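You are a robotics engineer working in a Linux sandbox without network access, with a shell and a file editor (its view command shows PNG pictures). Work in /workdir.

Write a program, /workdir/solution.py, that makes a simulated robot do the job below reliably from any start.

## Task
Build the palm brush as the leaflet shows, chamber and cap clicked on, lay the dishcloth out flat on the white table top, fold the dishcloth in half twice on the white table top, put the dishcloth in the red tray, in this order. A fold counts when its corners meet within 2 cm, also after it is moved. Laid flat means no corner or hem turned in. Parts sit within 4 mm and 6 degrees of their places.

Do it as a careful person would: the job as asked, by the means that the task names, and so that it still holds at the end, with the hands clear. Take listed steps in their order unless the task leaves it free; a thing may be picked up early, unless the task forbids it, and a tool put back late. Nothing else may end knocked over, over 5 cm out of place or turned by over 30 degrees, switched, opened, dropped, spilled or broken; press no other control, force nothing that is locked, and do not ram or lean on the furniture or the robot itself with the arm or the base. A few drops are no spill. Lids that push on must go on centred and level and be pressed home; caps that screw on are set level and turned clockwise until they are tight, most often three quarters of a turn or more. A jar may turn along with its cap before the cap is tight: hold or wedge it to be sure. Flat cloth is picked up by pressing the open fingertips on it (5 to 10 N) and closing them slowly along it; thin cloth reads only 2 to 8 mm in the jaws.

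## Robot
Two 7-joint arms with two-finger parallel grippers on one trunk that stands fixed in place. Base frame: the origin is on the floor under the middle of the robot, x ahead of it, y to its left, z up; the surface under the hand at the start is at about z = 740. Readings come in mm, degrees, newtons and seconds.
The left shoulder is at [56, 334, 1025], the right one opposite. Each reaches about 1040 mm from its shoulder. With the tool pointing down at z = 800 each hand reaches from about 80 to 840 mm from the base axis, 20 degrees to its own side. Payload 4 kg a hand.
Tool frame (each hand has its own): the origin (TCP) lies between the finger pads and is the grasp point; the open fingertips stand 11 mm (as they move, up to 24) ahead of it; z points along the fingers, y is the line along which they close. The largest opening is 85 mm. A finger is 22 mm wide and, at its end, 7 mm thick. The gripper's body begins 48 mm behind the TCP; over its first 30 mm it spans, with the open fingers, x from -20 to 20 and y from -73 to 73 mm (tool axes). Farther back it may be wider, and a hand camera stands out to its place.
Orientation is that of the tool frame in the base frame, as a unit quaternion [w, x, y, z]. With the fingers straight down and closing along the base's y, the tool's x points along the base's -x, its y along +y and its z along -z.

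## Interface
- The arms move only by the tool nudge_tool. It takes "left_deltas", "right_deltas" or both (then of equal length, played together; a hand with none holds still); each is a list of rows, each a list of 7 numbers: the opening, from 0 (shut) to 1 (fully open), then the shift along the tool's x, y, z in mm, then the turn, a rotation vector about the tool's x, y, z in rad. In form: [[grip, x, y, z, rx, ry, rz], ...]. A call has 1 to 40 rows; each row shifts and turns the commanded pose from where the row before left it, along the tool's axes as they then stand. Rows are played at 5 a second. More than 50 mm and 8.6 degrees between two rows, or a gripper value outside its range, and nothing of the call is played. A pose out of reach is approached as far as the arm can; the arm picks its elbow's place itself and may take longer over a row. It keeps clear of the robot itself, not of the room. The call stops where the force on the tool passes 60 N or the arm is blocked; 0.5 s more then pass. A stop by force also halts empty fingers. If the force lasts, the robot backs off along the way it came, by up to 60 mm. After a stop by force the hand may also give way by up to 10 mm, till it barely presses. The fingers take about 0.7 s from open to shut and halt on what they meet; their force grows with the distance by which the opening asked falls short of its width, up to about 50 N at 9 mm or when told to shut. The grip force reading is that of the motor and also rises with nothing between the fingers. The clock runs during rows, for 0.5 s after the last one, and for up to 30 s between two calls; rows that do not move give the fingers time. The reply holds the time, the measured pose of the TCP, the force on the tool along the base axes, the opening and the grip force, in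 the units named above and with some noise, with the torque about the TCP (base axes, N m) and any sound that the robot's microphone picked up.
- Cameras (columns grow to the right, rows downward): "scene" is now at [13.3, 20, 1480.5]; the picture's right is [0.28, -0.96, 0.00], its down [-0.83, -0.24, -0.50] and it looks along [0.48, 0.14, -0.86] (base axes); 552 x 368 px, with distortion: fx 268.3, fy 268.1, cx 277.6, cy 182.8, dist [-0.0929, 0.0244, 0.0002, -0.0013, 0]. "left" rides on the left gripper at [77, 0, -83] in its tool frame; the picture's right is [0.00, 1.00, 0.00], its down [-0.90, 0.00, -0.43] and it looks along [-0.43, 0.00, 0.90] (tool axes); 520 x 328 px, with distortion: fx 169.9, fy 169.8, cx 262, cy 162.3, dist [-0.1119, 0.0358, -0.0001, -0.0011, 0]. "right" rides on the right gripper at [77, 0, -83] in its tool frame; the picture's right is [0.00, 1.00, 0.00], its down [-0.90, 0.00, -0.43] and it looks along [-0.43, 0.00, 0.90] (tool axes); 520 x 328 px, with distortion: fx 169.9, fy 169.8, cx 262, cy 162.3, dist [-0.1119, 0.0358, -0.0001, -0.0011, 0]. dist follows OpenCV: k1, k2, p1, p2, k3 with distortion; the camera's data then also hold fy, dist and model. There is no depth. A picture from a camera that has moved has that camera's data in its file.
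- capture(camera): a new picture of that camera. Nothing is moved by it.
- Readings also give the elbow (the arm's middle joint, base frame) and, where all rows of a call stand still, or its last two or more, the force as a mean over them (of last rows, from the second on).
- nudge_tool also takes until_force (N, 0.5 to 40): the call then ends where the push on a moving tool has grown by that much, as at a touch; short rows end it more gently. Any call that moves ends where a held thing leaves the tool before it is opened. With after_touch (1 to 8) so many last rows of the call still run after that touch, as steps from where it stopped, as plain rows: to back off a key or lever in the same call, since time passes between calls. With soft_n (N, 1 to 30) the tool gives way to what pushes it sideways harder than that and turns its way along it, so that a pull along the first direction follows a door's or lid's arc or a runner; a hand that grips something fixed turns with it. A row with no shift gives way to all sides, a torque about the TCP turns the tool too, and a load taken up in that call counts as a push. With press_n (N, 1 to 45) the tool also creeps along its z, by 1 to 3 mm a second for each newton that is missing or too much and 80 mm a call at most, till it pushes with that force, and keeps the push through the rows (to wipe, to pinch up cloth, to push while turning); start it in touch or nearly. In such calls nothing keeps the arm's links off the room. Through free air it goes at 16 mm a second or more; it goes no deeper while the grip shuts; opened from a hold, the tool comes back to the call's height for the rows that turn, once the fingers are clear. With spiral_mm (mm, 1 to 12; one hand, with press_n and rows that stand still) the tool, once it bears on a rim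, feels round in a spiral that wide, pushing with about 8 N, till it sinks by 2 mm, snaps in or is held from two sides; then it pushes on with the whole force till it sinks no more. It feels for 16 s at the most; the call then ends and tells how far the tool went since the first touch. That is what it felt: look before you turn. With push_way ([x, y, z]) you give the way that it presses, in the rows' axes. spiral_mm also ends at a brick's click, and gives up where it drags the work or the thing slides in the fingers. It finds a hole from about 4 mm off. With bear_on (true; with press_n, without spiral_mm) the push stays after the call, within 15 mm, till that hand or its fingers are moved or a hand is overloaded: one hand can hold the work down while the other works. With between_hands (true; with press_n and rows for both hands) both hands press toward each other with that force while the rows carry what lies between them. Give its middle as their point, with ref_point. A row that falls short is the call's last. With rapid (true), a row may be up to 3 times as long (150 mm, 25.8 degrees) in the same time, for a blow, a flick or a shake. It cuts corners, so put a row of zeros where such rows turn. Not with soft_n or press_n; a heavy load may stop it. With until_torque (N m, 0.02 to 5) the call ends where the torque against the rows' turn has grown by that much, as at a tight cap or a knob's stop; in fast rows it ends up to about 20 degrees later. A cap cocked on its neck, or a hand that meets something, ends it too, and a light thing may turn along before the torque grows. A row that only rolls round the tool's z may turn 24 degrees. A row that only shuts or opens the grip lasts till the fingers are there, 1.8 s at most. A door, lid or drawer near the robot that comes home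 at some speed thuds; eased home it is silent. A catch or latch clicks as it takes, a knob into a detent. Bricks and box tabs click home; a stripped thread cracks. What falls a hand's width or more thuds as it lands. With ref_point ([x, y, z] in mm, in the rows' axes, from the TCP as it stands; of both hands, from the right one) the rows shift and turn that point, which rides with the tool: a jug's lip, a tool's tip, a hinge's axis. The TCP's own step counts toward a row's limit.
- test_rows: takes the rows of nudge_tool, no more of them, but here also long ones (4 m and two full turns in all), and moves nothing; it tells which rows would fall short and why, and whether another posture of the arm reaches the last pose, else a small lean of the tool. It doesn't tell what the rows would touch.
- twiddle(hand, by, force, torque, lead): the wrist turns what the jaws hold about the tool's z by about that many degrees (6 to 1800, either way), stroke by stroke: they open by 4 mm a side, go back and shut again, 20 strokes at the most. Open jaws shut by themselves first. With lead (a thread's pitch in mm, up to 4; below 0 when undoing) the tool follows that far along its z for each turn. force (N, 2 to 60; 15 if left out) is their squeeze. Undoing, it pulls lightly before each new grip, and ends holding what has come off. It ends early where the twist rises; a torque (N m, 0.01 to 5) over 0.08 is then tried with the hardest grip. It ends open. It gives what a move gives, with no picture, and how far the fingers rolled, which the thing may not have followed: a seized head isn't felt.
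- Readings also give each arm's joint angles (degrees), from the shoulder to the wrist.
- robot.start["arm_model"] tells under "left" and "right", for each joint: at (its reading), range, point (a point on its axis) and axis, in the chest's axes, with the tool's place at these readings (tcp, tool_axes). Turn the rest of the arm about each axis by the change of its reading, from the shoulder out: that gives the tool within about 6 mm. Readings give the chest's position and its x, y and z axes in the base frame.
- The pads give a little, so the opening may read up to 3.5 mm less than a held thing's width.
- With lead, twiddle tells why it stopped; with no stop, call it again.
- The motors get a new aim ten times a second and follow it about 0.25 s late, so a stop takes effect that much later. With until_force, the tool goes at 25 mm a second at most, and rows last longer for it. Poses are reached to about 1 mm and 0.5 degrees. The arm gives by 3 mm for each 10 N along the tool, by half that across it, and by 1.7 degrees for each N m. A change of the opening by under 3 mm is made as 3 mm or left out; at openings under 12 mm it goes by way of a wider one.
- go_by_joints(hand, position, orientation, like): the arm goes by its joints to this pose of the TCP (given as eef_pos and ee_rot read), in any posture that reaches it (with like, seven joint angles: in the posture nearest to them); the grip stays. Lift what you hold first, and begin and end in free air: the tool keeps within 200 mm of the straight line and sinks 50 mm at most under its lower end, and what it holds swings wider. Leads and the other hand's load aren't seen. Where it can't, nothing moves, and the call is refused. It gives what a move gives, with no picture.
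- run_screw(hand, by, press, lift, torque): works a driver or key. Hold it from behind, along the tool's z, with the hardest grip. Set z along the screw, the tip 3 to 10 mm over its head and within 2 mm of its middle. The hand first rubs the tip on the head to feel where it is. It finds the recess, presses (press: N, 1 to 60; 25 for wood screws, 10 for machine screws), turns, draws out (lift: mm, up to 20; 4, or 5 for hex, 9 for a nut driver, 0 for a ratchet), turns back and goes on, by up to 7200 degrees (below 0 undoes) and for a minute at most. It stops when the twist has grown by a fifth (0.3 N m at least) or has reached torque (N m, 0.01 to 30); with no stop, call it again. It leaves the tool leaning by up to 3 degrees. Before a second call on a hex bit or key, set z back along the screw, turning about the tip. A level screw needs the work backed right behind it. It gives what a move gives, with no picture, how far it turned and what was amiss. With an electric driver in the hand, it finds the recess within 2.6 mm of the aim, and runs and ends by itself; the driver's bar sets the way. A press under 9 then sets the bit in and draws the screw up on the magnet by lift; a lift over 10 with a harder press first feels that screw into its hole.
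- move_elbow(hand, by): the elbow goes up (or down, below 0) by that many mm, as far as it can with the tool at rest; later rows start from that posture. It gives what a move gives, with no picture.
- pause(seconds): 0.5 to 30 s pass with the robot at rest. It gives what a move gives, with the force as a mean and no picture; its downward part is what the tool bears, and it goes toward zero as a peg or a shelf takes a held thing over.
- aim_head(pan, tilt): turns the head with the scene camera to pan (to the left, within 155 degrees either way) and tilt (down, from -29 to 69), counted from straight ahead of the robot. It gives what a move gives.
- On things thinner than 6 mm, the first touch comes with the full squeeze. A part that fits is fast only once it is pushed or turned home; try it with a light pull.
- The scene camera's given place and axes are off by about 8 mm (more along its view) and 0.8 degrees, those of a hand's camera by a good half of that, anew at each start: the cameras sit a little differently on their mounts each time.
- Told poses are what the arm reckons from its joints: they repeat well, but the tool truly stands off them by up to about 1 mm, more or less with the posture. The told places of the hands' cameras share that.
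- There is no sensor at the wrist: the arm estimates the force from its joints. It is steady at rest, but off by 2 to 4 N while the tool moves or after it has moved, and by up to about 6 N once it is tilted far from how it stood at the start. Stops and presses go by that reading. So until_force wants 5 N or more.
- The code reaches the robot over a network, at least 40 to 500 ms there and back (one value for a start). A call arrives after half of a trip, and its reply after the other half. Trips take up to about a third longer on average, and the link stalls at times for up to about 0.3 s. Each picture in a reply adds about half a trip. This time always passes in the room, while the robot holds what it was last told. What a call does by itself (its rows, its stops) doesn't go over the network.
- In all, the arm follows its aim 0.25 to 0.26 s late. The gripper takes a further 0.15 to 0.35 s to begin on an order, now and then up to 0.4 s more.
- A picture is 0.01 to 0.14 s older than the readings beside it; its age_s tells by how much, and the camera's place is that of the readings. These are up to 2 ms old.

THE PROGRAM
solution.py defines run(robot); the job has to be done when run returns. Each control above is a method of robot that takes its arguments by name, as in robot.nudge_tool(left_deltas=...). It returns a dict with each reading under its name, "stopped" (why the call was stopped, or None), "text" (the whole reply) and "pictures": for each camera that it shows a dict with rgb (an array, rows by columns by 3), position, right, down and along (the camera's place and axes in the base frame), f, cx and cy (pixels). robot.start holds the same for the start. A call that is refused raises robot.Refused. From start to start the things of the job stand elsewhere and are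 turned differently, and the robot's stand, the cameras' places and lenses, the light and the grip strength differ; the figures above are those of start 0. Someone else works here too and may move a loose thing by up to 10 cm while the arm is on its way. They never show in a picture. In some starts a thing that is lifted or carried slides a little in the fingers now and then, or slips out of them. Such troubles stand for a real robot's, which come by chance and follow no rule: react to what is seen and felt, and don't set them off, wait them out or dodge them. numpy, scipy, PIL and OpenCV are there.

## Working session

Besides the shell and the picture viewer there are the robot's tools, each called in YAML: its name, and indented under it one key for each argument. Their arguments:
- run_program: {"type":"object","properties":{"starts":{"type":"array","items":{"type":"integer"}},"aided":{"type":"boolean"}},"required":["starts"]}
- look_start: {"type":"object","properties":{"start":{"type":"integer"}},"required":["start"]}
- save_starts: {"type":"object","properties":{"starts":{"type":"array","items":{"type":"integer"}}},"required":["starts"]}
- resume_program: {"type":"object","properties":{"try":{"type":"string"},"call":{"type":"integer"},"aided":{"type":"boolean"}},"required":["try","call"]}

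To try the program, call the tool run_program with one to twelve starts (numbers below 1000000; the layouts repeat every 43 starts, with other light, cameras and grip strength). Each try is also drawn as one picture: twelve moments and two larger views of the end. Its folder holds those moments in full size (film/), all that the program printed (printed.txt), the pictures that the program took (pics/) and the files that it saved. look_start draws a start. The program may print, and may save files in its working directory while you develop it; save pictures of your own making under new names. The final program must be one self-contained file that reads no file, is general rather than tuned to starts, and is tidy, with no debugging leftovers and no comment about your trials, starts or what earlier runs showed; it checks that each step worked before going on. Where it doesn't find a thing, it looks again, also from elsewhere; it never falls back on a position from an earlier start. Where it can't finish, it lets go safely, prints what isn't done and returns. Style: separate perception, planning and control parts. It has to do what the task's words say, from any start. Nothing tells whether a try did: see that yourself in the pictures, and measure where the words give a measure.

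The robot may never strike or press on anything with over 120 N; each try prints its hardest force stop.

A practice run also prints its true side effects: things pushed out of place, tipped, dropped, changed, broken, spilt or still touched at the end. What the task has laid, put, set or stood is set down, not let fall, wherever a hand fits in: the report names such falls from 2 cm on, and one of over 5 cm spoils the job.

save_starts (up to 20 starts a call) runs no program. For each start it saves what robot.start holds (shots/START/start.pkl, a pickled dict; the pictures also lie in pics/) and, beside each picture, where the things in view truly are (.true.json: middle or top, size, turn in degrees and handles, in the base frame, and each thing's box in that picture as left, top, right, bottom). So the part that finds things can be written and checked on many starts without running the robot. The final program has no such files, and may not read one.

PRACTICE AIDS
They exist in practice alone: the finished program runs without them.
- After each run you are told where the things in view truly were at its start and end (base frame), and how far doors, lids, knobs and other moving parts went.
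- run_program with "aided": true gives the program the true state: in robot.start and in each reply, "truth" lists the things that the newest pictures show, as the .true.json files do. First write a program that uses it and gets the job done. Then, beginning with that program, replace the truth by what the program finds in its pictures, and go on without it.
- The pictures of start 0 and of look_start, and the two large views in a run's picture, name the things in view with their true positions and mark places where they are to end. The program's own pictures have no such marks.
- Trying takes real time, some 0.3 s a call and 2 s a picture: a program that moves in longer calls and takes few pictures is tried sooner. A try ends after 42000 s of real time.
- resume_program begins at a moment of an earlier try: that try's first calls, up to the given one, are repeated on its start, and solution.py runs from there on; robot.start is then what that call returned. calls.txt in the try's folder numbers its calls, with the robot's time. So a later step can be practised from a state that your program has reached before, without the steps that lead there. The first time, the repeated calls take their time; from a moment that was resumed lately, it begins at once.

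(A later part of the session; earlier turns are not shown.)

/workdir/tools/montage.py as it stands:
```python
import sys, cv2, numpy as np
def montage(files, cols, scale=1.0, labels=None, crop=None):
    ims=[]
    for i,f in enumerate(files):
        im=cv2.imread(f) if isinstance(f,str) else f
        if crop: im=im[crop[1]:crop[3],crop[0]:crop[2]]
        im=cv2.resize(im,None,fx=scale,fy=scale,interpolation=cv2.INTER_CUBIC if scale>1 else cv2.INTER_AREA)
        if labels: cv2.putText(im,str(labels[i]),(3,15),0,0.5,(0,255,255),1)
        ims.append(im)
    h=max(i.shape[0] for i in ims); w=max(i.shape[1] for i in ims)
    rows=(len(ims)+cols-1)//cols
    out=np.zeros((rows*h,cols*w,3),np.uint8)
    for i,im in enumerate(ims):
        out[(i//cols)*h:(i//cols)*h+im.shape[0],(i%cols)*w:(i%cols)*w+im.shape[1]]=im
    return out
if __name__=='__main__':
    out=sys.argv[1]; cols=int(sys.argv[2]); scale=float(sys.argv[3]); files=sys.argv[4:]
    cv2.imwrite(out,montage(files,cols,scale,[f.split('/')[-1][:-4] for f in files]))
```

View /workdir/v/m1.png

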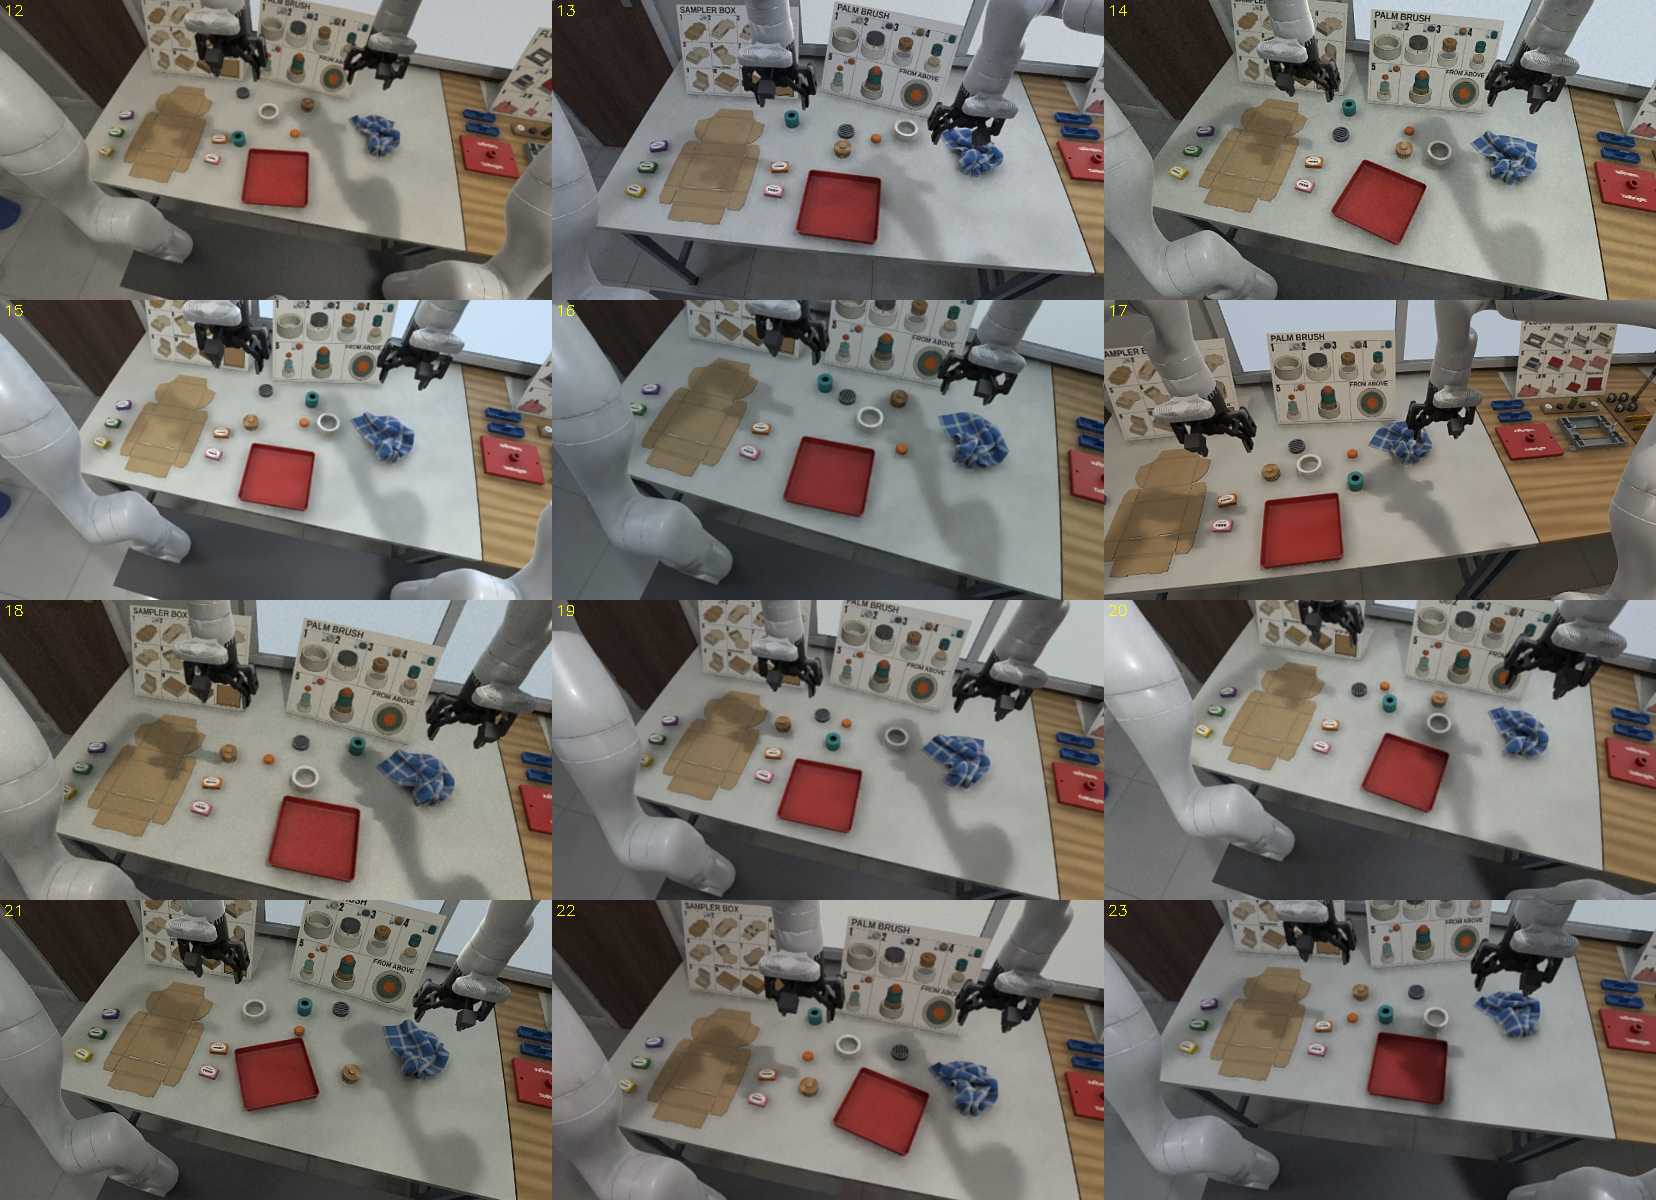

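```bash
cd /workdir; cat > tools/truth.py <<'EOF'
import json,pickle
def truth(i):
    T={}
    for c in ['scene','left','right']:
        for t in json.load(open(f'/workdir/shots/{i}/pics/000_{c}.true.json'))['things']: T[t['name']]=t
    return T
def start(i): return pickle.load(open(f'/workdir/shots/{i}/start.pkl','rb'))
EOF
python3 -c "
import sys; sys.path.insert(0,'tools')
from truth import *
for i in range(20,50):
    T=truth(i); s=start(i)
    f=lambda n: tuple(int(v) for v in T[n]['centre'][:2]) if n in T else None
    d=T['dishcloth']
    print(i,'tab',T['white table top']['top'],T['white table top']['yaw'],'tray',f('red tray'),T['set tray']['top'],T['set tray']['yaw'],'cloth',f('dishcloth'),d['lies_open'],[f(n) for n in ['drip dish','drain grid','bristle head','soap chamber','push cap']])
print(truth(20).keys())
"
```

```text
20 tab [610.0, 150.0, 740.0] 90.0 tray None [353.0, 40.0, 744.0] -96.0 cloth (576, -287) 0.31 [(537, -22), (623, 270), (646, -7), (581, 150), (659, 187)]
21 tab [610.0, 150.0, 740.0] 90.0 tray (411, 126) [411.0, 126.0, 744.0] -63.0 cloth (581, -275) 0.35 [(619, 250), (706, -21), (463, -87), (675, 97), (581, 93)]
22 tab [610.0, 150.0, 740.0] 90.0 tray (408, -30) [408.0, -30.0, 744.0] -105.0 cloth (525, -266) 0.28 [(599, 99), (619, -62), (435, 182), (704, 230), (545, 214)]
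23 tab [660.0, 100.0, 740.0] 90.0 tray (394, -11) [394.0, -11.0, 744.0] -91.0 cloth (634, -328) 0.32 [(570, -77), (683, -10), (650, 172), (567, 78), (548, 181)]
24 tab [660.0, 150.0, 740.0] 90.0 tray (400, 53) [400.0, 53.0, 744.0] -104.0 cloth (623, -292) 0.29 [(664, -18), (770, 142), (624, 108), (615, 238), (570, -61)]
25 tab [610.0, 150.0, 740.0] 90.0 tray (336, 57) [336.0, 57.0, 744.0] -86.0 cloth (565, -282) 0.28 [(630, 40), (651, 238), (504, 68), (547, 168), (491, -38)]
26 tab [660.0, 100.0, 740.0] 90.0 tray (408, -65) [408.0, -65.0, 744.0] -95.0 cloth (640, -312) 0.32 [(713, -61), (721, 154), (586, 106), (686, 34), (579, -6)]
27 tab [610.0, 150.0, 740.0] 90.0 tray (370, 0) [370.0, 0.0, 744.0] -69.0 cloth (572, -280) 0.29 [(586, 307), (555, 148), (580, -83), (673, -64), (639, 84)]
28 tab [610.0, 150.0, 740.0] 90.0 tray (337, 40) [337.0, 40.0, 744.0] -95.0 cloth (580, -323) 0.33 [(637, -68), (523, 164), (609, 276), (610, 160), (601, 67)]
29 tab [610.0, 150.0, 740.0] 90.0 tray (341, 113) [341.0, 113.0, 744.0] -96.0 cloth (545, -290) 0.29 [(519, 78), (657, 192), (525, 211), (697, 296), (663, 17)]
30 tab [610.0, 150.0, 740.0] 90.0 tray (400, 142) [400.0, 142.0, 744.0] -100.0 cloth (541, -291) 0.29 [(639, -35), (581, 173), (611, 69), (645, 267), (661, 155)]
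31 tab [610.0, 150.0, 740.0] 90.0 tray (406, 50) [406.0, 50.0, 744.0] -94.0 cloth (566, -274) 0.3 [(587, 86), (577, 191), (696, 87), (610, -13), (447, 219)]
32 tab [660.0, 250.0, 740.0] 90.0 tray None [395.0, 193.0, 744.0] -81.0 cloth (622, -170) 0.29 [(617, 73), (570, 192), (654, 310), (686, 416), (766, 151)]
33 tab [660.0, 150.0, 740.0] 90.0 tray (407, 75) [407.0, 75.0, 744.0] -97.0 cloth (626, -252) 0.32 [(702, 81), (736, 177), (591, 330), (639, -54), (571, 166)]
34 tab [610.0, 150.0, 740.0] 90.0 tray (365, 42) [365.0, 42.0, 744.0] -74.0 cloth (599, -263) 0.4 [(546, -6), (693, 129), (686, 250), (545, 94), (626, 26)]
35 tab [660.0, 150.0, 740.0] 90.0 tray (396, 39) [396.0, 39.0, 744.0] -100.0 cloth (649, -274) 0.4 [(672, -49), (692, 298), (601, 72), (618, 199), (716, 190)]
36 tab [610.0, 150.0, 740.0] 90.0 tray (342, 11) [342.0, 11.0, 744.0] -92.0 cloth (583, -299) 0.39 [(550, -3), (558, 276), (702, -67), (605, 177), (722, 135)]
37 tab [660.0, 200.0, 740.0] 90.0 tray (398, 61) [398.0, 61.0, 744.0] -98.0 cloth (633, -224) 0.34 [(638, -42), (689, 268), (630, 132), (561, 266), (647, 48)]
38 tab [660.0, 150.0, 740.0] 90.0 tray (385, 43) [385.0, 43.0, 744.0] -91.0 cloth (616, -236) 0.3 [(653, -66), (691, 199), (565, 40), (571, 148), (693, 85)]
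39 tab [610.0, 200.0, 740.0] 90.0 tray None [344.0, 51.0, 744.0] -88.0 cloth (573, -197) 0.32 [(594, 91), (707, 301), (583, 206), (456, 205), (545, -6)]
40 tab [610.0, 150.0, 740.0] 90.0 tray (363, 21) [363.0, 21.0, 744.0] -106.0 cloth (545, -224) 0.4 [(612, 316), (578, 12), (674, 144), (594, 148), (485, 209)]
41 tab [610.0, 150.0, 740.0] 90.0 tray (383, 2) [383.0, 2.0, 744.0] -101.0 cloth (565, -280) 0.38 [(605, -2), (602, 272), (636, 95), (632, 180), (544, 160)]
42 tab [610.0, 100.0, 740.0] 90.0 tray (361, -27) [361.0, -27.0, 744.0] -86.0 cloth (559, -301) 0.4 [(555, -35), (585, 161), (485, 143), (665, 266), (642, -103)]
43 tab [660.0, 200.0, 740.0] 90.0 tray (409, 113) [409.0, 113.0, 744.0] -95.0 cloth (612, -259) 0.34 [(632, 99), (664, 226), (650, 331), (654, -25), (566, 310)]
44 tab [660.0, 150.0, 740.0] 90.0 tray (394, 91) [394.0, 91.0, 744.0] -92.0 cloth (589, -221) 0.33 [(559, -16), (545, 207), (620, 84), (722, 43), (693, -68)]
45 tab [710.0, 150.0, 740.0] 90.0 tray (452, 91) [452.0, 91.0, 744.0] -97.0 cloth (634, -267) 0.3 [(738, 155), (643, 251), (640, 156), (772, 34), (700, 79)]
46 tab [610.0, 100.0, 740.0] 90.0 tray (339, 32) [339.0, 32.0, 744.0] -83.0 cloth (531, -276) 0.28 [(579, -27), (679, -106), (687, 195), (505, 135), (607, 108)]
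47 tab [610.0, 150.0, 740.0] 90.0 tray (358, 69) [358.0, 69.0, 744.0] -93.0 cloth (600, -263) 0.3 [(580, -78), (572, 119), (614, 254), (456, 232), (675, 96)]
48 tab [610.0, 250.0, 740.0] 90.0 tray (354, 182) [354.0, 182.0, 744.0] -86.0 cloth (536, -181) 0.26 [(553, 116), (591, 211), (672, 175), (582, 7), (537, 334)]
49 tab [710.0, 200.0, 740.0] 90.0 tray (446, 104) [446.0, 104.0, 744.0] -85.0 cloth (645, -237) 0.33 [(670, 124), (777, 288), (672, 340), (653, 22), (701, 224)]
dict_keys(['drip dish', 'drain grid', 'bristle head', 'soap chamber', 'push cap', 'dishcloth', 'white table top', 'set tray', 'sandal soap', 'sampler box right back ear', 'rose soap', 'sampler box right lid wing', 'sampler box right side', 'sampler box right front ear', 'sampler box back wall', 'sampler box lid'])
```

View /workdir/v/m2.png

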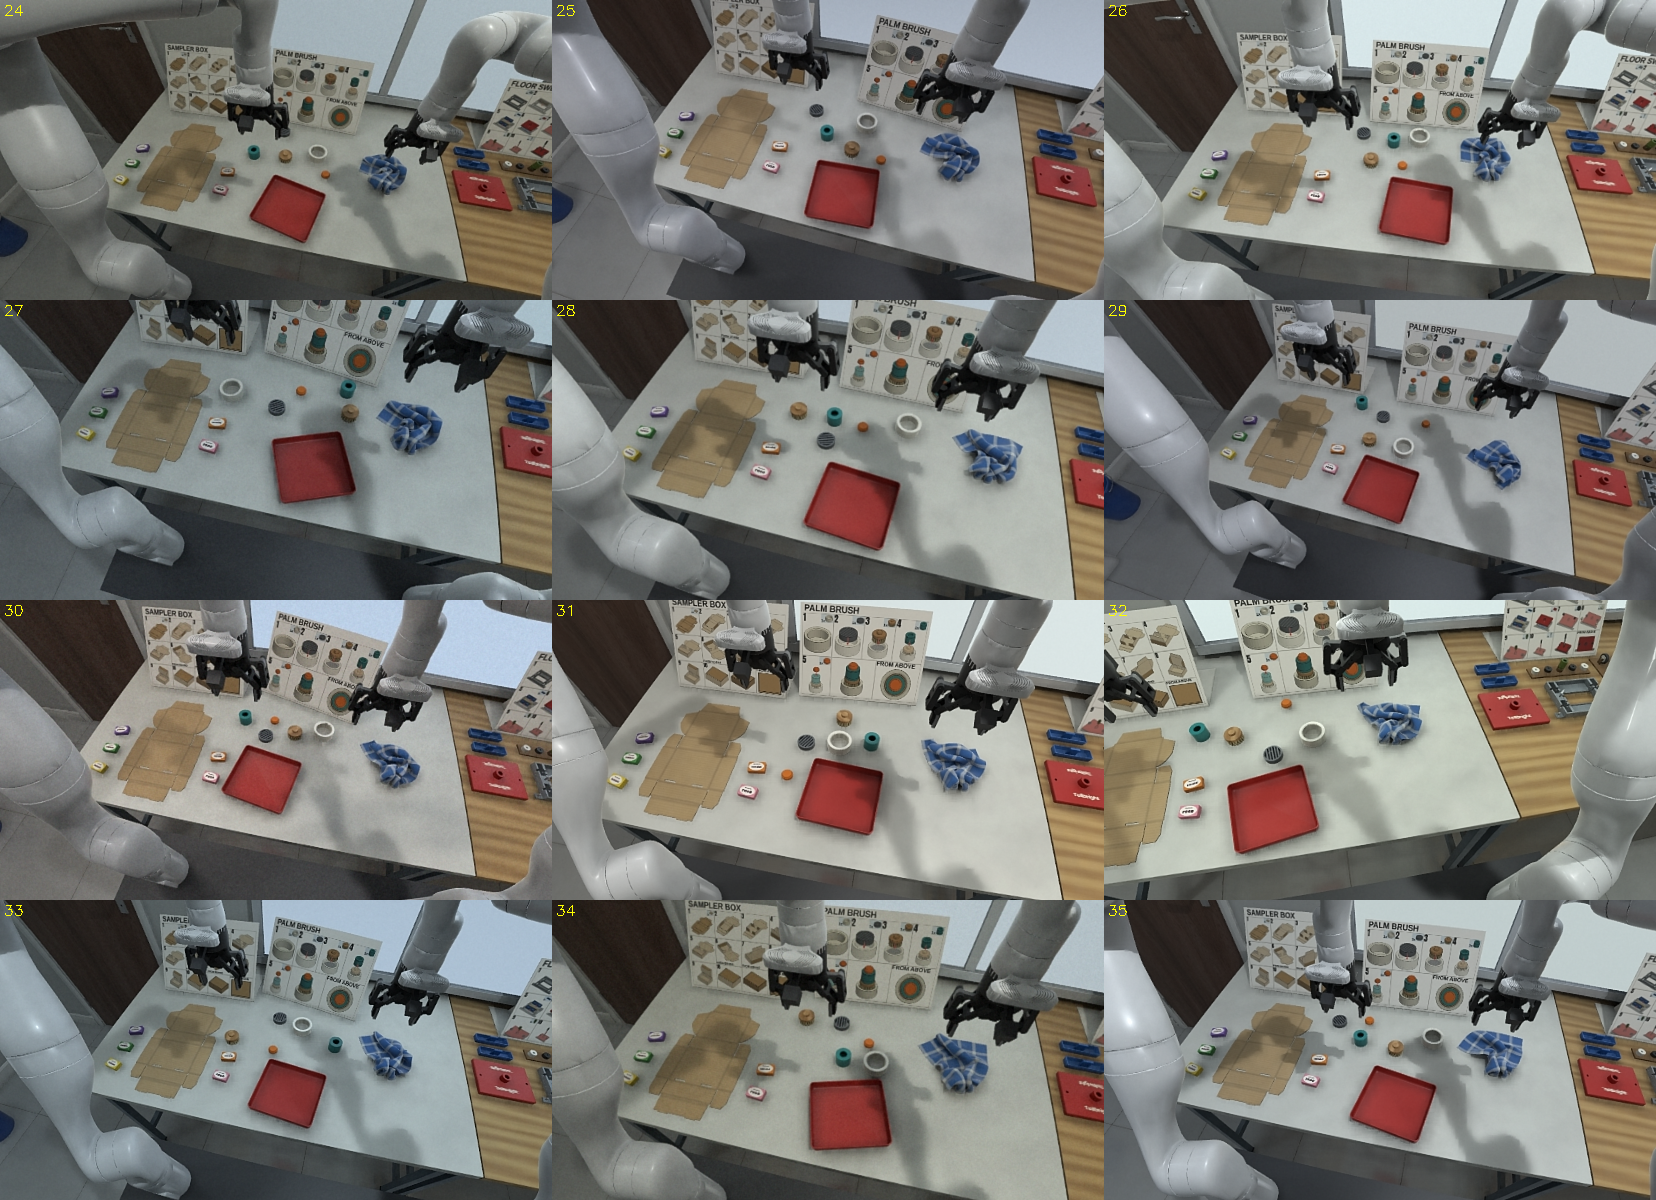

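```bash
cd /workdir; mkdir -p src; cat > src/base.py <<'EOF'
import math, time, pickle, os
import numpy as np, cv2
from scipy.spatial.transform import Rotation as Rot

def quat2R(q): return Rot.from_quat([q[1],q[2],q[3],q[0]]).as_matrix()
def R2quat(R):
    x,y,z,w=Rot.from_matrix(R).as_quat(); return [w,x,y,z]
DOWN=np.array([[-1,0,0],[0,1,0],[0,0,-1.]])
def Rz(d): return Rot.from_euler('z',d,degrees=True).as_matrix()
def Ry(d): return Rot.from_euler('y',d,degrees=True).as_matrix()
def Rx(d): return Rot.from_euler('x',d,degrees=True).as_matrix()
def down(yaw=0,pitch=0,roll=0): return Rz(yaw)@DOWN@Ry(pitch)@Rx(roll)

class Bot:
    def __init__(s,robot):
        s.r=robot; s.last=robot.start; s.grip={h:min(1,robot.start[h+'_grip_width']/85) for h in('left','right')}
    def pose(s,h): return np.array(s.last[h+'_eef_pos'],float),quat2R(s.last[h+'_ee_rot'])
    def rows(s,h,way,step=40,turn=7.5):
        p,R=s.pose(h); rows=[]
        for w in way:
            q,S,g=w[:3]; st=w[3] if len(w)>3 else step
            q=p if q is None else np.array(q,float); S=R if S is None else S
            if g is None: g=s.grip[h]
            rv=Rot.from_matrix(R.T@S).as_rotvec()
            n=max(1,int(math.ceil(max(np.linalg.norm(q-p)/st,np.degrees(np.linalg.norm(rv))/turn))))
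            g0=s.grip[h]
            for i in range(n):
                Ri=R@Rot.from_rotvec(rv*i/n).as_matrix()
                rows.append([float(g0+(g-g0)*(i+1)/n)]+list(map(float,Ri.T@(q-p)/n))+list(map(float,rv/n)))
            s.grip[h]=g; p,R=q,S
        return rows
    def play(s,h,rows,**kw):
        for i in range(0,len(rows),40):
            s.last=s.r.nudge_tool(**{h+'_deltas':rows[i:i+40]},**kw)
            if s.last['stopped']: print('STOP',s.last['stopped']); break
        return s.last
    def go(s,h,p=None,R=None,g=None,step=40,**kw):
        return s.play(h,s.rows(h,[(p,R,g)],step),**kw)
    def cap(s,c,name=None):
        r=s.r.capture(camera=c); s.last={**s.last,**r}
        pic=r['pictures'][c]
        if name:
            pickle.dump({'pic':pic,'truth':r.get('truth'),'read':{k:v for k,v in r.items() if k not in('pictures','truth')}},open(name+'.pkl','wb'))
        return pic
def T(r):
    t=r['truth']
    if isinstance(t,dict) and 'things' in t: t=t['things']
    return {x['name']:x for x in t}
EOF
cat > src/exp1.py <<'EOF'
def run(robot):
    b=Bot(robot)
    print(os.getcwd(), type(robot.start['truth']), str(robot.start['truth'])[:300])
    t=T(robot.start)
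    r=b.go('right',[560,-258,980],down())
    print(r['text']); print(r.keys(), r['pictures'].keys())
    b.cap('right','cloth')
    b.go('right',[620,-258,860],down()); b.cap('right','cloth2')
    b.go('right',[620,-150,900],down())
    for n in ['soap chamber','drip dish']:
        c=t[n]['centre']
        b.go('right',[c[0],c[1],830],down()); b.cap('right',n.replace(' ','_'))
    b.go('right',[600,60,930],down())
    b.go('right',[700,60,960],down(0,-40)); b.cap('right','leaf')
    print(b.last['text'])
    b.go('right',[500,-300,1000],down())
    for n in ['drain grid','bristle head','push cap']:
        c=t[n]['centre']
        b.go('left',[c[0],c[1],830],down()); b.cap('left',n.replace(' ','_'))
    b.go('left',[400,500,1000],down())
    r=robot.aim_head(pan=0,tilt=35); print(r['text'])
    b.cap('scene','scene')
    print(robot.test_rows(right_deltas=[[1,0,0,100,0,0,0],[1,0,500,0,0,0,0]]))
EOF
cat src/base.py src/exp1.py > solution.py
```

```text
(no output)
```

run_program:
  starts: [0]
  aided: true

```text
start 0: the program ran to its end; ended at 27 s after 23 calls; force stops 0; side effects: none; picture: runs/004_start0/film.png
truly, at the start (base frame, mm): drip dish middle [632.0, 100.0, 756.0], turned -81.0 degrees; drain grid middle [664.0, 226.0, 748.0], turned 148.0 degrees; bristle head middle [649.0, 331.0, 758.0], turned 83.0 degrees; soap chamber middle [654.0, -25.0, 759.0], turned 49.0 degrees; push cap middle [566.0, 310.0, 750.0], turned -161.0 degrees; dishcloth middle [612.0, -258.0, 759.0], its own corners [[576.0, -238.0, 741.0], [589.0, -326.0, 741.0], [721.0, -338.0, 741.0], [642.0, -118.0, 741.0]], 34% lying open; white table top top [660.0, 200.0, 740.0], turned 90.0 degrees; set tray top [409.0, 113.0, 744.0], turned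 -95.0 degrees; rose soap middle [420.0, 365.0, 749.0], turned -95.0 degrees; sandal soap middle [505.0, 365.0, 749.0], turned -81.0 degrees; sampler box right side middle [472.0, 464.0, 741.0], turned to -0.0 degrees (shut 90.0, open 0.0); red tray middle [409.0, 113.0, 754.0], turned -95.0 degrees; sampler box right front ear middle [382.0, 464.0, 741.0], turned to -0.0 degrees (shut 90.0, open 0.0); sampler box right back ear middle [561.0, 464.0, 741.0], turned to 0.0 degrees (shut 90.0, open 0.0); sampler box right lid wing middle [648.0, 475.0, 741.0], turned to 0.0 degrees (shut 90.0, open 0.0); sampler box middle [472.0, 570.0, 741.0], turned -90.0 degrees
truly, at the end (base frame, mm): drip dish middle [632.0, 100.0, 756.0], turned -81.0 degrees; drain grid middle [664.0, 226.0, 748.0], turned 148.0 degrees; bristle head middle [649.0, 331.0, 758.0], turned 83.0 degrees; soap chamber middle [654.0, -25.0, 759.0], turned 49.0 degrees; push cap middle [566.0, 310.0, 750.0], turned -161.0 degrees; dishcloth middle [612.0, -258.0, 759.0], its own corners [[576.0, -238.0, 741.0], [589.0, -326.0, 741.0], [721.0, -338.0, 741.0], [642.0, -118.0, 741.0]], 34% lying open; white table top top [660.0, 200.0, 740.0], turned 90.0 degrees; set tray top [409.0, 113.0, 744.0], turned -95.0 degrees; sampler box right front ear middle [382.0, 464.0, 741.0], turned to -0.0 degrees (shut 90.0, open 0.0); sampler box front wall middle [383.0, 570.0, 741.0], turned to -0.0 degrees (shut 90.0, open 0.0); sampler box right side middle [472.0, 464.0, 741.0], turned to -0.0 degrees (shut 90.0, open 0.0); sampler box wall top middle [355.0, 570.0, 741.0], turned to -0.0 degrees (shut 90.0, open 0.0); sampler box middle [472.0, 570.0, 741.0], turned -90.0 degrees; sampler box inner wall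 middle [327.0, 570.0, 741.0], turned to -0.0 degrees (shut 90.0, open 0.0); rose soap middle [420.0, 365.0, 749.0], turned -95.0 degrees; sandal soap middle [505.0, 365.0, 749.0], turned -81.0 degrees
truly, parts that move: sampler box right side turns from 90 (shut) to 0 (open) degrees: -0 at the start, -0 to -0 on the way, -0 at the end; sampler box right front ear turns from 90 (shut) to 0 (open) degrees: -0 at the start, -0 to -0 on the way, -0 at the end; sampler box right back ear turns from 90 (shut) to 0 (open) degrees: 0 at the start, 0 to 0 on the way, 0 at the end; sampler box right lid wing turns from 90 (shut) to 0 (open) degrees: 0 at the start, 0 to 0 on the way, 0 at the end; sampler box lid turns from 90 (shut) to 0 (open) degrees: -0 at the start, -0 to -0 on the way, -0 at the end; sampler box lid flap turns from 90 (shut) to 0 (open) degrees: 0 at the start, 0 to 0 on the way, 0 at the end; sampler box back wall turns from 90 (shut) to 0 (open) degrees: -0 at the start, -0 to -0 on the way, -0 at the end; sampler box front wall turns from 90 (shut) to 0 (open) degrees: -0 at the start, -0 to -0 on the way, -0 at the end
73.0]}, {'name': 'drain grid', 'centre': [664.0, 226.0, 748.0], 'size': [55.0, 55.0, 16.0], 'yaw': 148.0, 'tilt': 0, 'foot_top_z': [740.0, 756.0]}, {'name': 'bristle head', 'centre': [649.0, 331.0, 758.0], 'size': [54.0, 54.0, 36.0], 'yaw': 83.0, 'tilt': 0, 'foot_top_z': [740.0, 776.0]}, {'name': 'soap chamber', 'centre': [654.0, -25.0, 759.0], 'size': [48.0, 48.0, 38.0], 'yaw': 49.0, 'tilt': 0, 'foot_top_z': [740.0, 778.0]}, {'name': 'push cap', 'centre': [566.0, 310.0, 750.0], 'size': [34.0, 34.0, 20.0], 'yaw': -161.0, 'tilt': 0, 'foot_top_z': [740.0, 760.0]}, {'name': 'dishcloth', 'centre': [612.0, -258.0, 759.0], 'corners': [[517.0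, -240.0, 770.0], [626.0, -347.0, 756.0], [721.0, -338.0, 741.0], [642.0, -118.0, 741.0]], 'top_z': 801.0, 'own_corners': [[576.0, -238.0, 741.0], [589.0, -326.0, 741.0], [721.0, -338.0, 741.0], [642.0, -118.0, 741.0]], 'lies_open': 0.34}, {'name': 'white table top', 'top': [660.0, 200.0, 740.0], 'size': [1380.0, 790.0], 'yaw': 90.0}, {'name': 'set tray', 'top': [409.0, 113.0, 744.0], 'size': [200.0, 190.0], 'yaw': -95.0}, {'name': 'sampler box right front ear', 'centre': [382.0, 464.0, 741.0], 'handles': [[359.0, 468.0, 741.0]], 'moves': 'turns', 'axis': [0.0, 1.0, 0.0], 'pivot': [411.0, 463.0, 741.0], 'now': -0.0, 'shut_open': [90.0, 0.0]}, {'name': 'sampler box front wall', 'centre': [383.0, 570.0, 741.0], 'moves': 'turns', 'axis': [0.0, 1.0, 0.0], 'pivot': [407.0, 570.0, 741.0], 'now': -0.0, 'shut_open': [90.0, 0.0]}, {'name': 'sampler box right side', 'centre': [472.0, 464.0, 741.0], 'moves': 'turns', 'axis': [-1.0, 0.0, 0.0], 'pivot': [472.0, 489.0, 741.0], 'now': -0.0, 'shut_open': [90.0, 0.0]}, {'name': 'sampler box wall top', 'centre': [355.0, 570.0, 741.0], 'moves': 'turns', 'axis': [0.0, 1.0, 0.0], 'pivot': [358.0, 570.0, 741.0], 'now': -0.0, 'shut_open': [90.0, 0.0]}, {'name': 'sampler box', 'centre': [472.0, 570.0, 741.0], 'size': [163.0, 129.0, 3.0], 'yaw': -90.0, 'tilt': 0, 'foot_top_z': [740.0, 743.0]}, {'name': 'sampler box inner wall', 'centre': [327.0, 570.0, 741.0], 'handles': [[311.0, 570.0, 741.0]], 'moves': 'turns', 'axis': [0.0, 1.0, 0.0], 'pivot': [352.0, 570.0, 741.0], 'now': -0.0, 'shut_open': [90.0, 0.0]}, {'name': 'rose soap', 'centre': [420.0, 365.0, 749.0], 'size': [52.0, 34.0, 18.0], 'yaw': -95.0, 'tilt': 0, 'foot_top_z': [740.0, 758.0]}, {'name': 'sandal soap', 'centre': [505.0, 365.0, 749.0], 'size': [52.0, 34.0, 18.0], 'yaw': -81.0, 'tilt':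 0, 'foot_top_z': [740.0, 758.0]}], 'pictures': {}}
```

```bash
cd /workdir; ls -R runs/004_start0 | head -80; cut -c1-600 runs/004_start0/printed.txt; cat runs/004_start0/calls.txt | cut -c1-200
```

```text
runs/004_start0:
bristle_head.pkl
calls.txt
cloth.pkl
cloth2.pkl
drain_grid.pkl
drip_dish.pkl
film
film.png
leaf.pkl
pics
printed.txt
push_cap.pkl
scene.pkl
soap_chamber.pkl
solution.py

runs/004_start0/film:
00_0s.png
01_6s.png
02_6s.png
03_13s.png
04_13s.png
05_19s.png
06_19s.png
07_25s.png
08_25s.png
09_26s.png
10_26s.png
11_27s.png

runs/004_start0/pics:
000_left.json
000_left.png
000_right.json
000_right.png
000_scene.json
000_scene.png
002_right.json
002_right.png
004_right.json
004_right.png
008_right.json
008_right.png
010_right.json
010_right.png
014_right.json
014_right.png
018_left.json
018_left.png
020_left.json
020_left.png
022_left.json
022_left.png
026_scene.json
026_scene.png
/workdir/runs/004_start0 <class 'list'> [{'name': 'drip dish', 'centre': [632.0, 100.0, 756.0], 'size': [76.0, 76.0, 33.0], 'yaw': -81.0, 'tilt': 0, 'foot_top_z': [740.0, 773.0]}, {'name': 'drain grid', 'centre': [664.0, 226.0, 748.0], 'size': [55.0, 55.0, 16.0], 'yaw': 148.0, 'tilt': 0, 'foot_top_z': [740.0, 756.0]}, {'name': 'bristle he
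time: 1.8
left_eef_pos: [455.8, 295.9, 1050.8]
left_ee_rot: [0.0, 0.0, 1.0, 0.0]
left_wrist_force: [0.3, 0.1, 0.5]
left_wrist_torque: [-0.02, 0.05, -0.01]
left_grip_width: 85.2
left_grasp_force: 0.0
left_joint angles: [-42.2, 27.3, -71.7, 89.8, 26.1, 81.9, 148.7]
left_elbow: [191.8, 462.9, 1401.9]
right_eef_pos: [560.4, -258.9, 980.0]
right_ee_rot: [-0.002, 0.0, 1.0, 0.002]
right_wrist_force: [-0.4, 0.6, -0.5]
right_wrist_torque: [-0.12, -0.09, -0.02]
right_grip_width: 85.2
right_grasp_force: 0.1
right_joint angles: [-7.5, 32.3, -25.9, 78.3, 13.9, 72.7, 160.9]
right_elbow: [279.9, -364.9, 1382.1]
right joints allow a turn about the tool's z of: [360.0, -50.0]
chest position: [0.0, -0.1, 1024.9]
chest axes: [[1.0, 0.0, 0.0], [0.0, 1.0, 0.0], [0.0, 0.0, 1.0]]
head pan, tilt: [16.1, 59.8]
dict_keys(['stopped', 'text', 'time', 'left_eef_pos', 'left_ee_rot', 'left_wrist_force', 'left_wrist_torque', 'left_grip_width', 'left_grasp_force', 'left_joint angles', 'left_elbow', 'right_eef_pos', 'right_ee_rot', 'right_wrist_force', 'right_wrist_torque', 'right_grip_width', 'right_grasp_force', 'right_joint angles', 'right_elbow', "right joints allow a turn about the tool's z of", 'chest position', 'chest axes', 'head pan, tilt', 'truth', 'pictures']) dict_keys([])
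taken
time: 26.3
left_eef_pos: [401.2, 500.5, 1000.7]
left_ee_rot: [-0.001, 0.0, 1.0, -0.001]
left_wrist_force: [-2.6, -0.3, -2.0]
left_wrist_torque: [-0.02, -0.31, -0.06]
left_grip_width: 85.2
left_grasp_force: 0.0
left_joint angles: [-78.0, 40.0, -87.7, 99.0, 40.3, 81.8, 164.0]
left_elbow: [104.0, 592.0, 1350.9]
right_eef_pos: [499.5, -299.8, 1002.9]
right_ee_rot: [0.0, 0.0, 1.0, -0.001]
right_wrist_force: [0.7, -1.7, -0.5]
right_wrist_torque: [0.42, 0.13, -0.09]
right_grip_width: 85.2
right_grasp_force: 0.1
right_joint angles: [-11.7, 22.0, -22.2, 89.1, 8.7, 70.7, 168.1]
right_elbow: [210.9, -367.1, 1416.1]
chest position: [0.0, -0.1, 1024.9]
chest axes: [[1.0, 0.0, 0.0], [0.0, 1.0, 0.0], [0.0, 0.0, 1.0]]
head pan, tilt: [0.1, 35.0]
{'stopped': None, 'text': 'every row is in reach', 'every row is in reach': '', 'truth': [{'name': 'drip dish', 'centre': [632.0, 100.0, 756.0], 'size': [76.0, 76.0, 33.0], 'yaw': -81.0, 'tilt': 0, 'foot_top_z': [740.0, 773.0]}, {'name': 'drain grid', 'centre': [664.0, 226.0, 748.0], 'size': [55.0, 55.0, 16.0], 'yaw': 148.0, 'tilt': 0, 'foot_top_z': [740.0, 756.0]}, {'name': 'bristle head', 'centre': [649.0, 331.0, 758.0], 'size': [54.0, 54.0, 36.0], 'yaw': 83.0, 'tilt': 0, 'foot_top_z': [740.0, 776.0]}, {'name': 'soap chamber', 'centre': [654.0, -25.0, 759.0], 'size': [48.0, 48.0, 38.0], 'yaw
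1 1.8 s nudge_tool
2 1.9 s capture
3 3.3 s nudge_tool
4 3.4 s capture
5 4.6 s nudge_tool
6 6.0 s nudge_tool
7 6.1 s capture
8 8.1 s nudge_tool
9 8.2 s capture
10 10.2 s nudge_tool
11 12.8 s nudge_tool
12 12.8 s capture
13 15.7 s nudge_tool
14 18.6 s nudge_tool
15 18.7 s capture
16 20.9 s nudge_tool
17 21.2 s capture
18 22.4 s nudge_tool
19 22.5 s capture
20 24.9 s nudge_tool
21 26.3 s aim_head
22 26.4 s capture
23 26.6 s test_rows
```

```bash
cd /workdir; d=runs/004_start0/pics; python3 tools/montage.py v/a.png 3 1.1 $d/002_right.png $d/004_right.png $d/008_right.png $d/010_right.png $d/014_right.png $d/018_left.png $d/020_left.png $d/022_left.png $d/026_scene.png;  python3 tools/montage.py v/b.png 1 3 $d/014_right.png
```

```text
(no output)
```

View /workdir/v/a.png

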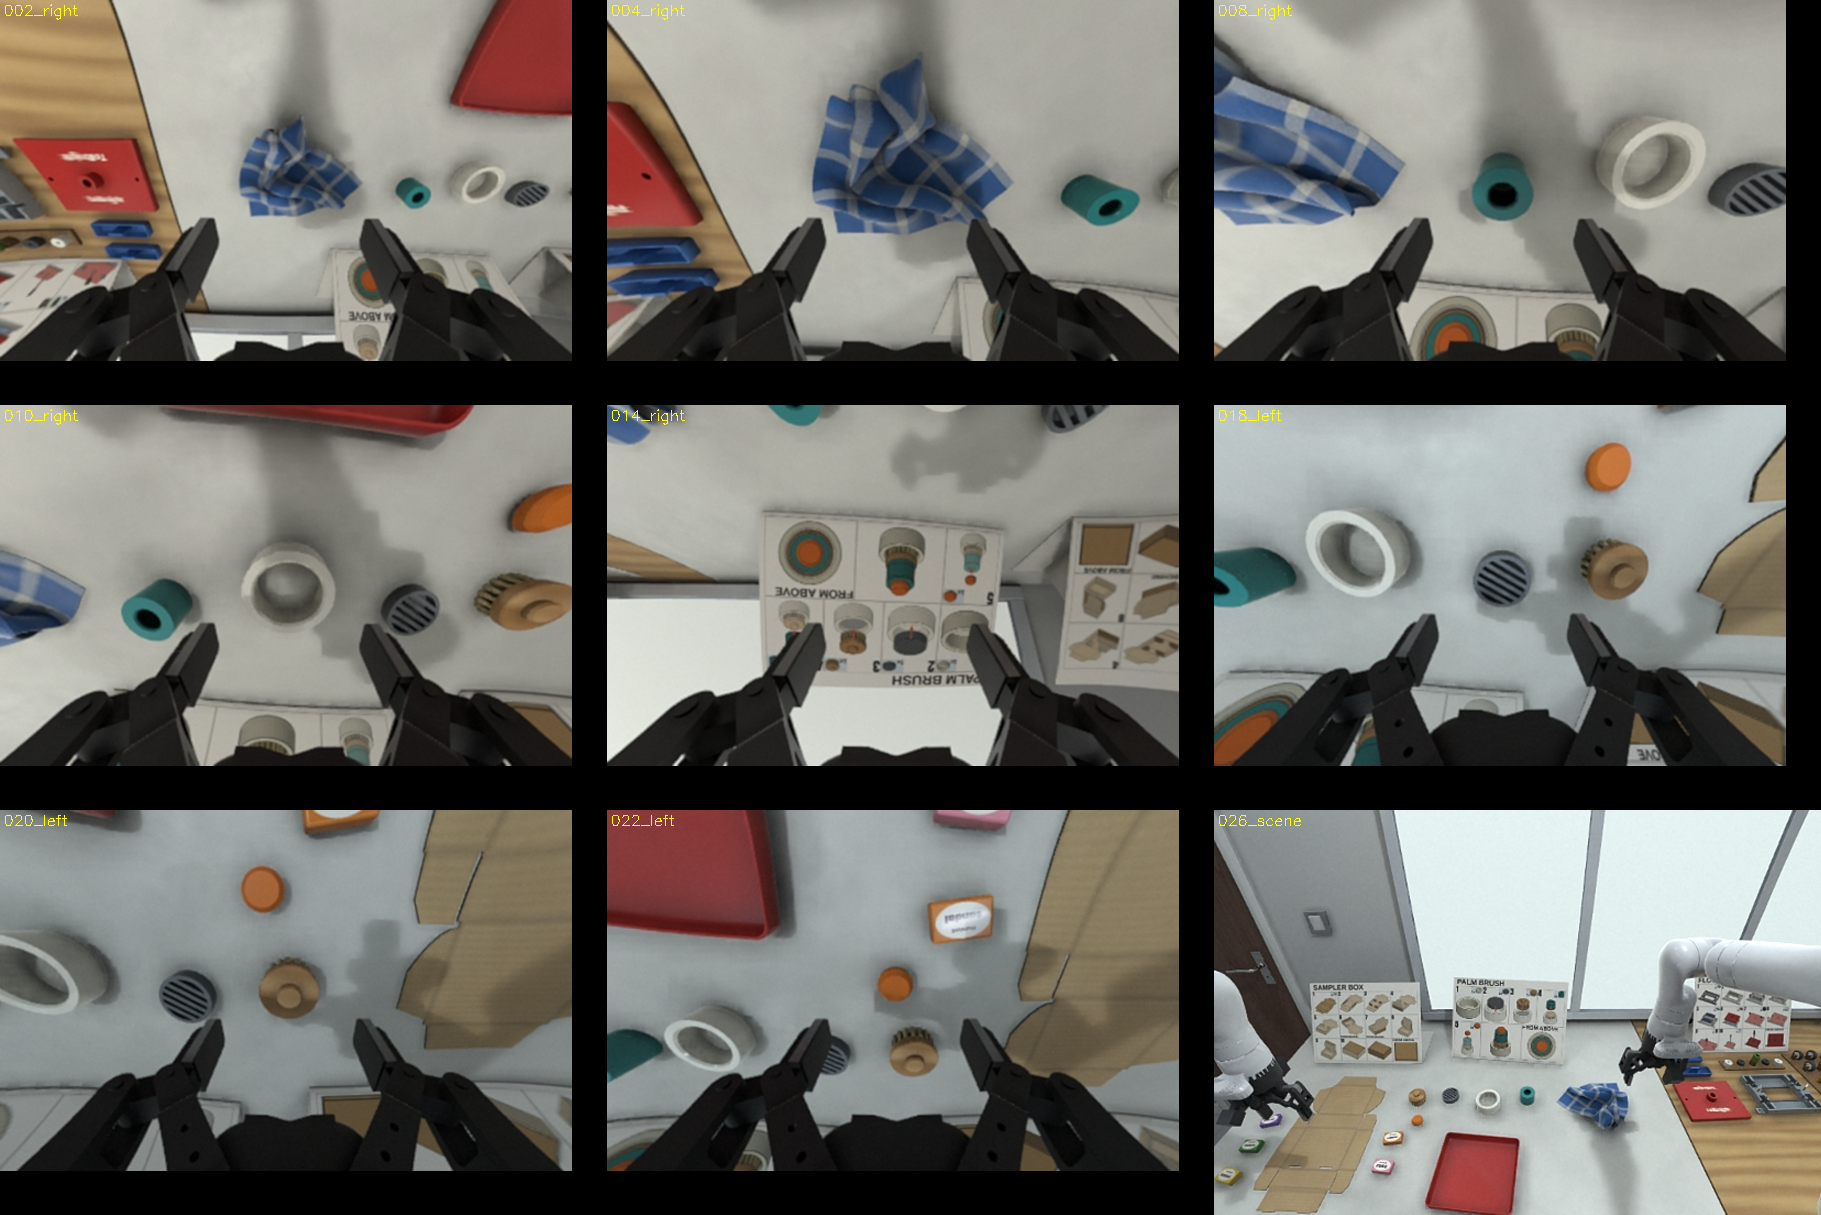

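View /workdir/v/b.png

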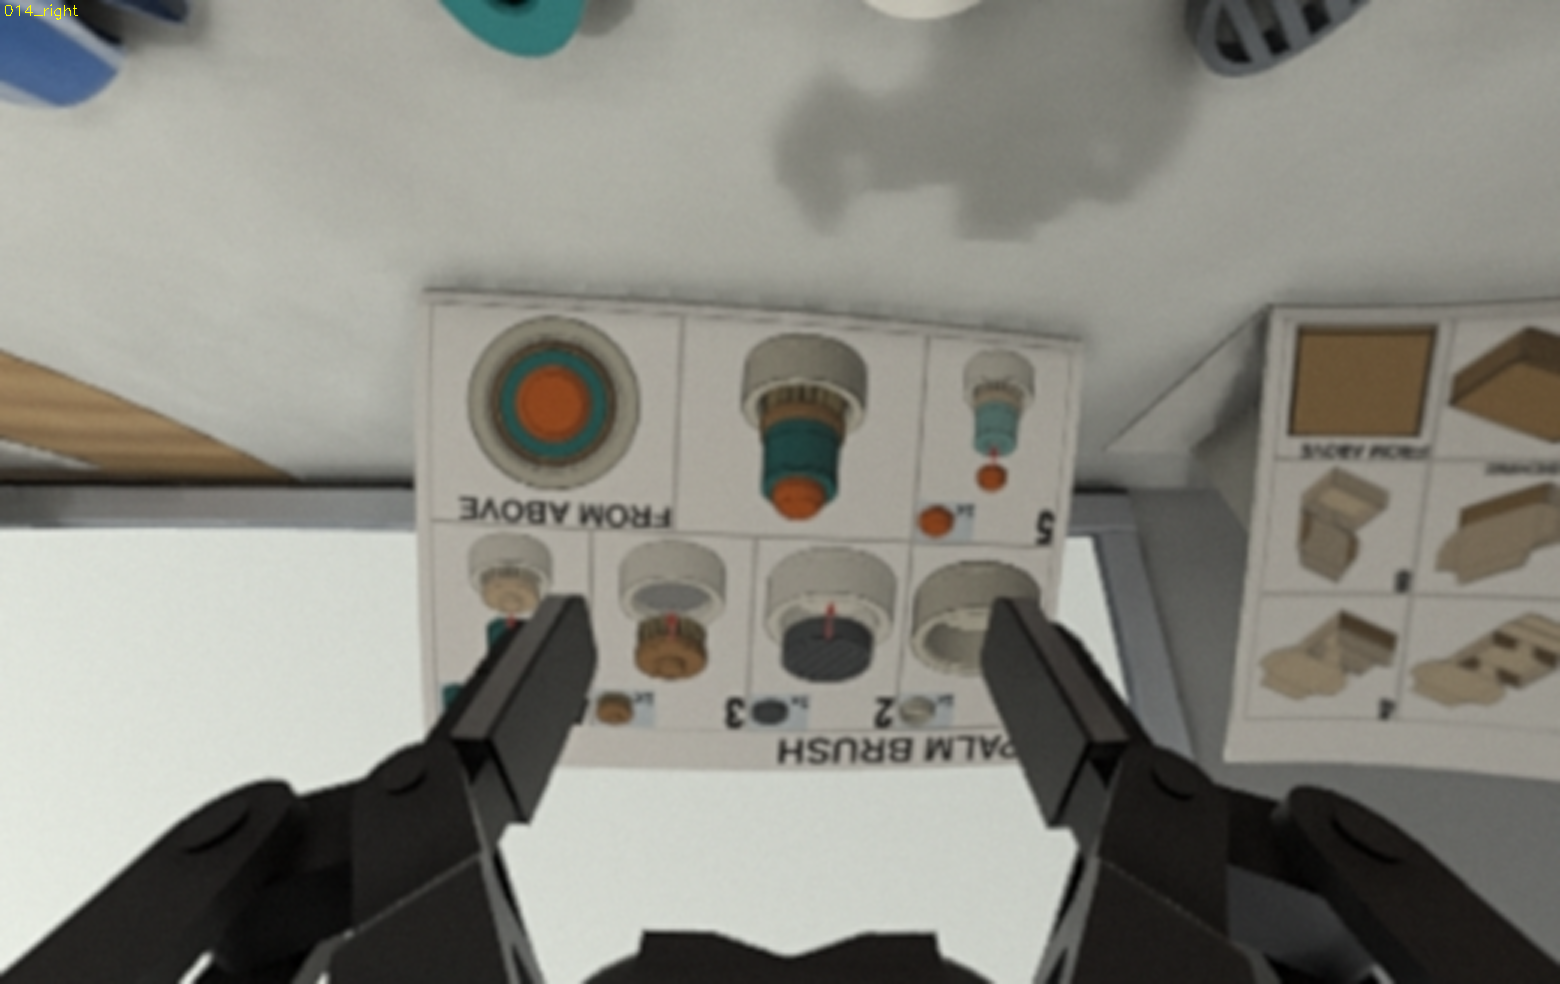

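```bash
cd /workdir; cat > src/exp2.py <<'EOF'
def st(b,h,tag=''):
    l=b.last; print(tag,l['time'],l[h+'_eef_pos'],'F',l[h+'_wrist_force'],'w',l[h+'_grip_width'],l[h+'_grasp_force'],l['stopped'],[x for x in l['text'].split('\n') if not x.startswith(('left_','right_','time','chest','head','right joints','left joints'))])
def run(robot):
    b=Bot(robot)
    t=T(robot.start)
    h='right'
    b.go('left',[450,400,1000],down(-90))
    b.go('left',[550,110,925],down(-90,-65)) if False else None
    b.go(h,[420,-250,800],down())
    for g in [1,0.8,0.65,0.5,0.35,0.15,0]:
        b.go(h,[420,-250,775],down(),g)
        b.go(h,[420,-250,740],down(),step=3,until_force=6); st(b,h,f'touch {g}')
        b.last=robot.pause(seconds=0.5); st(b,h,'  ')
        b.go(h,[420,-250,775],down())
    b.go(h,[420,-250,900],down(),1)
    dish=np.array(t['drip dish']['centre'])
    for n,w,z in [('push cap',34,766),('soap chamber',48,783),('bristle head',54,780),('drain grid',55,765)]:
        c=t[n]['centre']
        b.go(h,[500,0,900],down(30))
        b.go(h,[c[0],c[1],860],down(30),(w+22)/85); st(b,h,'hover')
        b.go(h,[c[0],c[1],z],down(30))
        b.go(h,None,None,(w-8)/85); st(b,h,'grip '+n)
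        b.go(h,[c[0],c[1],900],down(30))
        b.go(h,[550,0,905],down(90))
        b.cap('right','held_'+n.replace(' ','_'))
        b.go('left',[550,300,925],down(-90,-65)); b.go('left',[550,60,900],down(-90,-65)); st(b,'left')
        b.cap('left','side_'+n.replace(' ','_'))
        b.go('left',[450,400,1000],down(-90,-30))
        b.go(h,[c[0],c[1],900],down(30))
        b.go(h,[c[0],c[1],z+0.5],down(30))
        b.go(h,None,None,(w+22)/85)
        b.go(h,[c[0],c[1],880],down(30))
EOF
cat src/base.py src/exp2.py > solution.py
```

```text
(no output)
```

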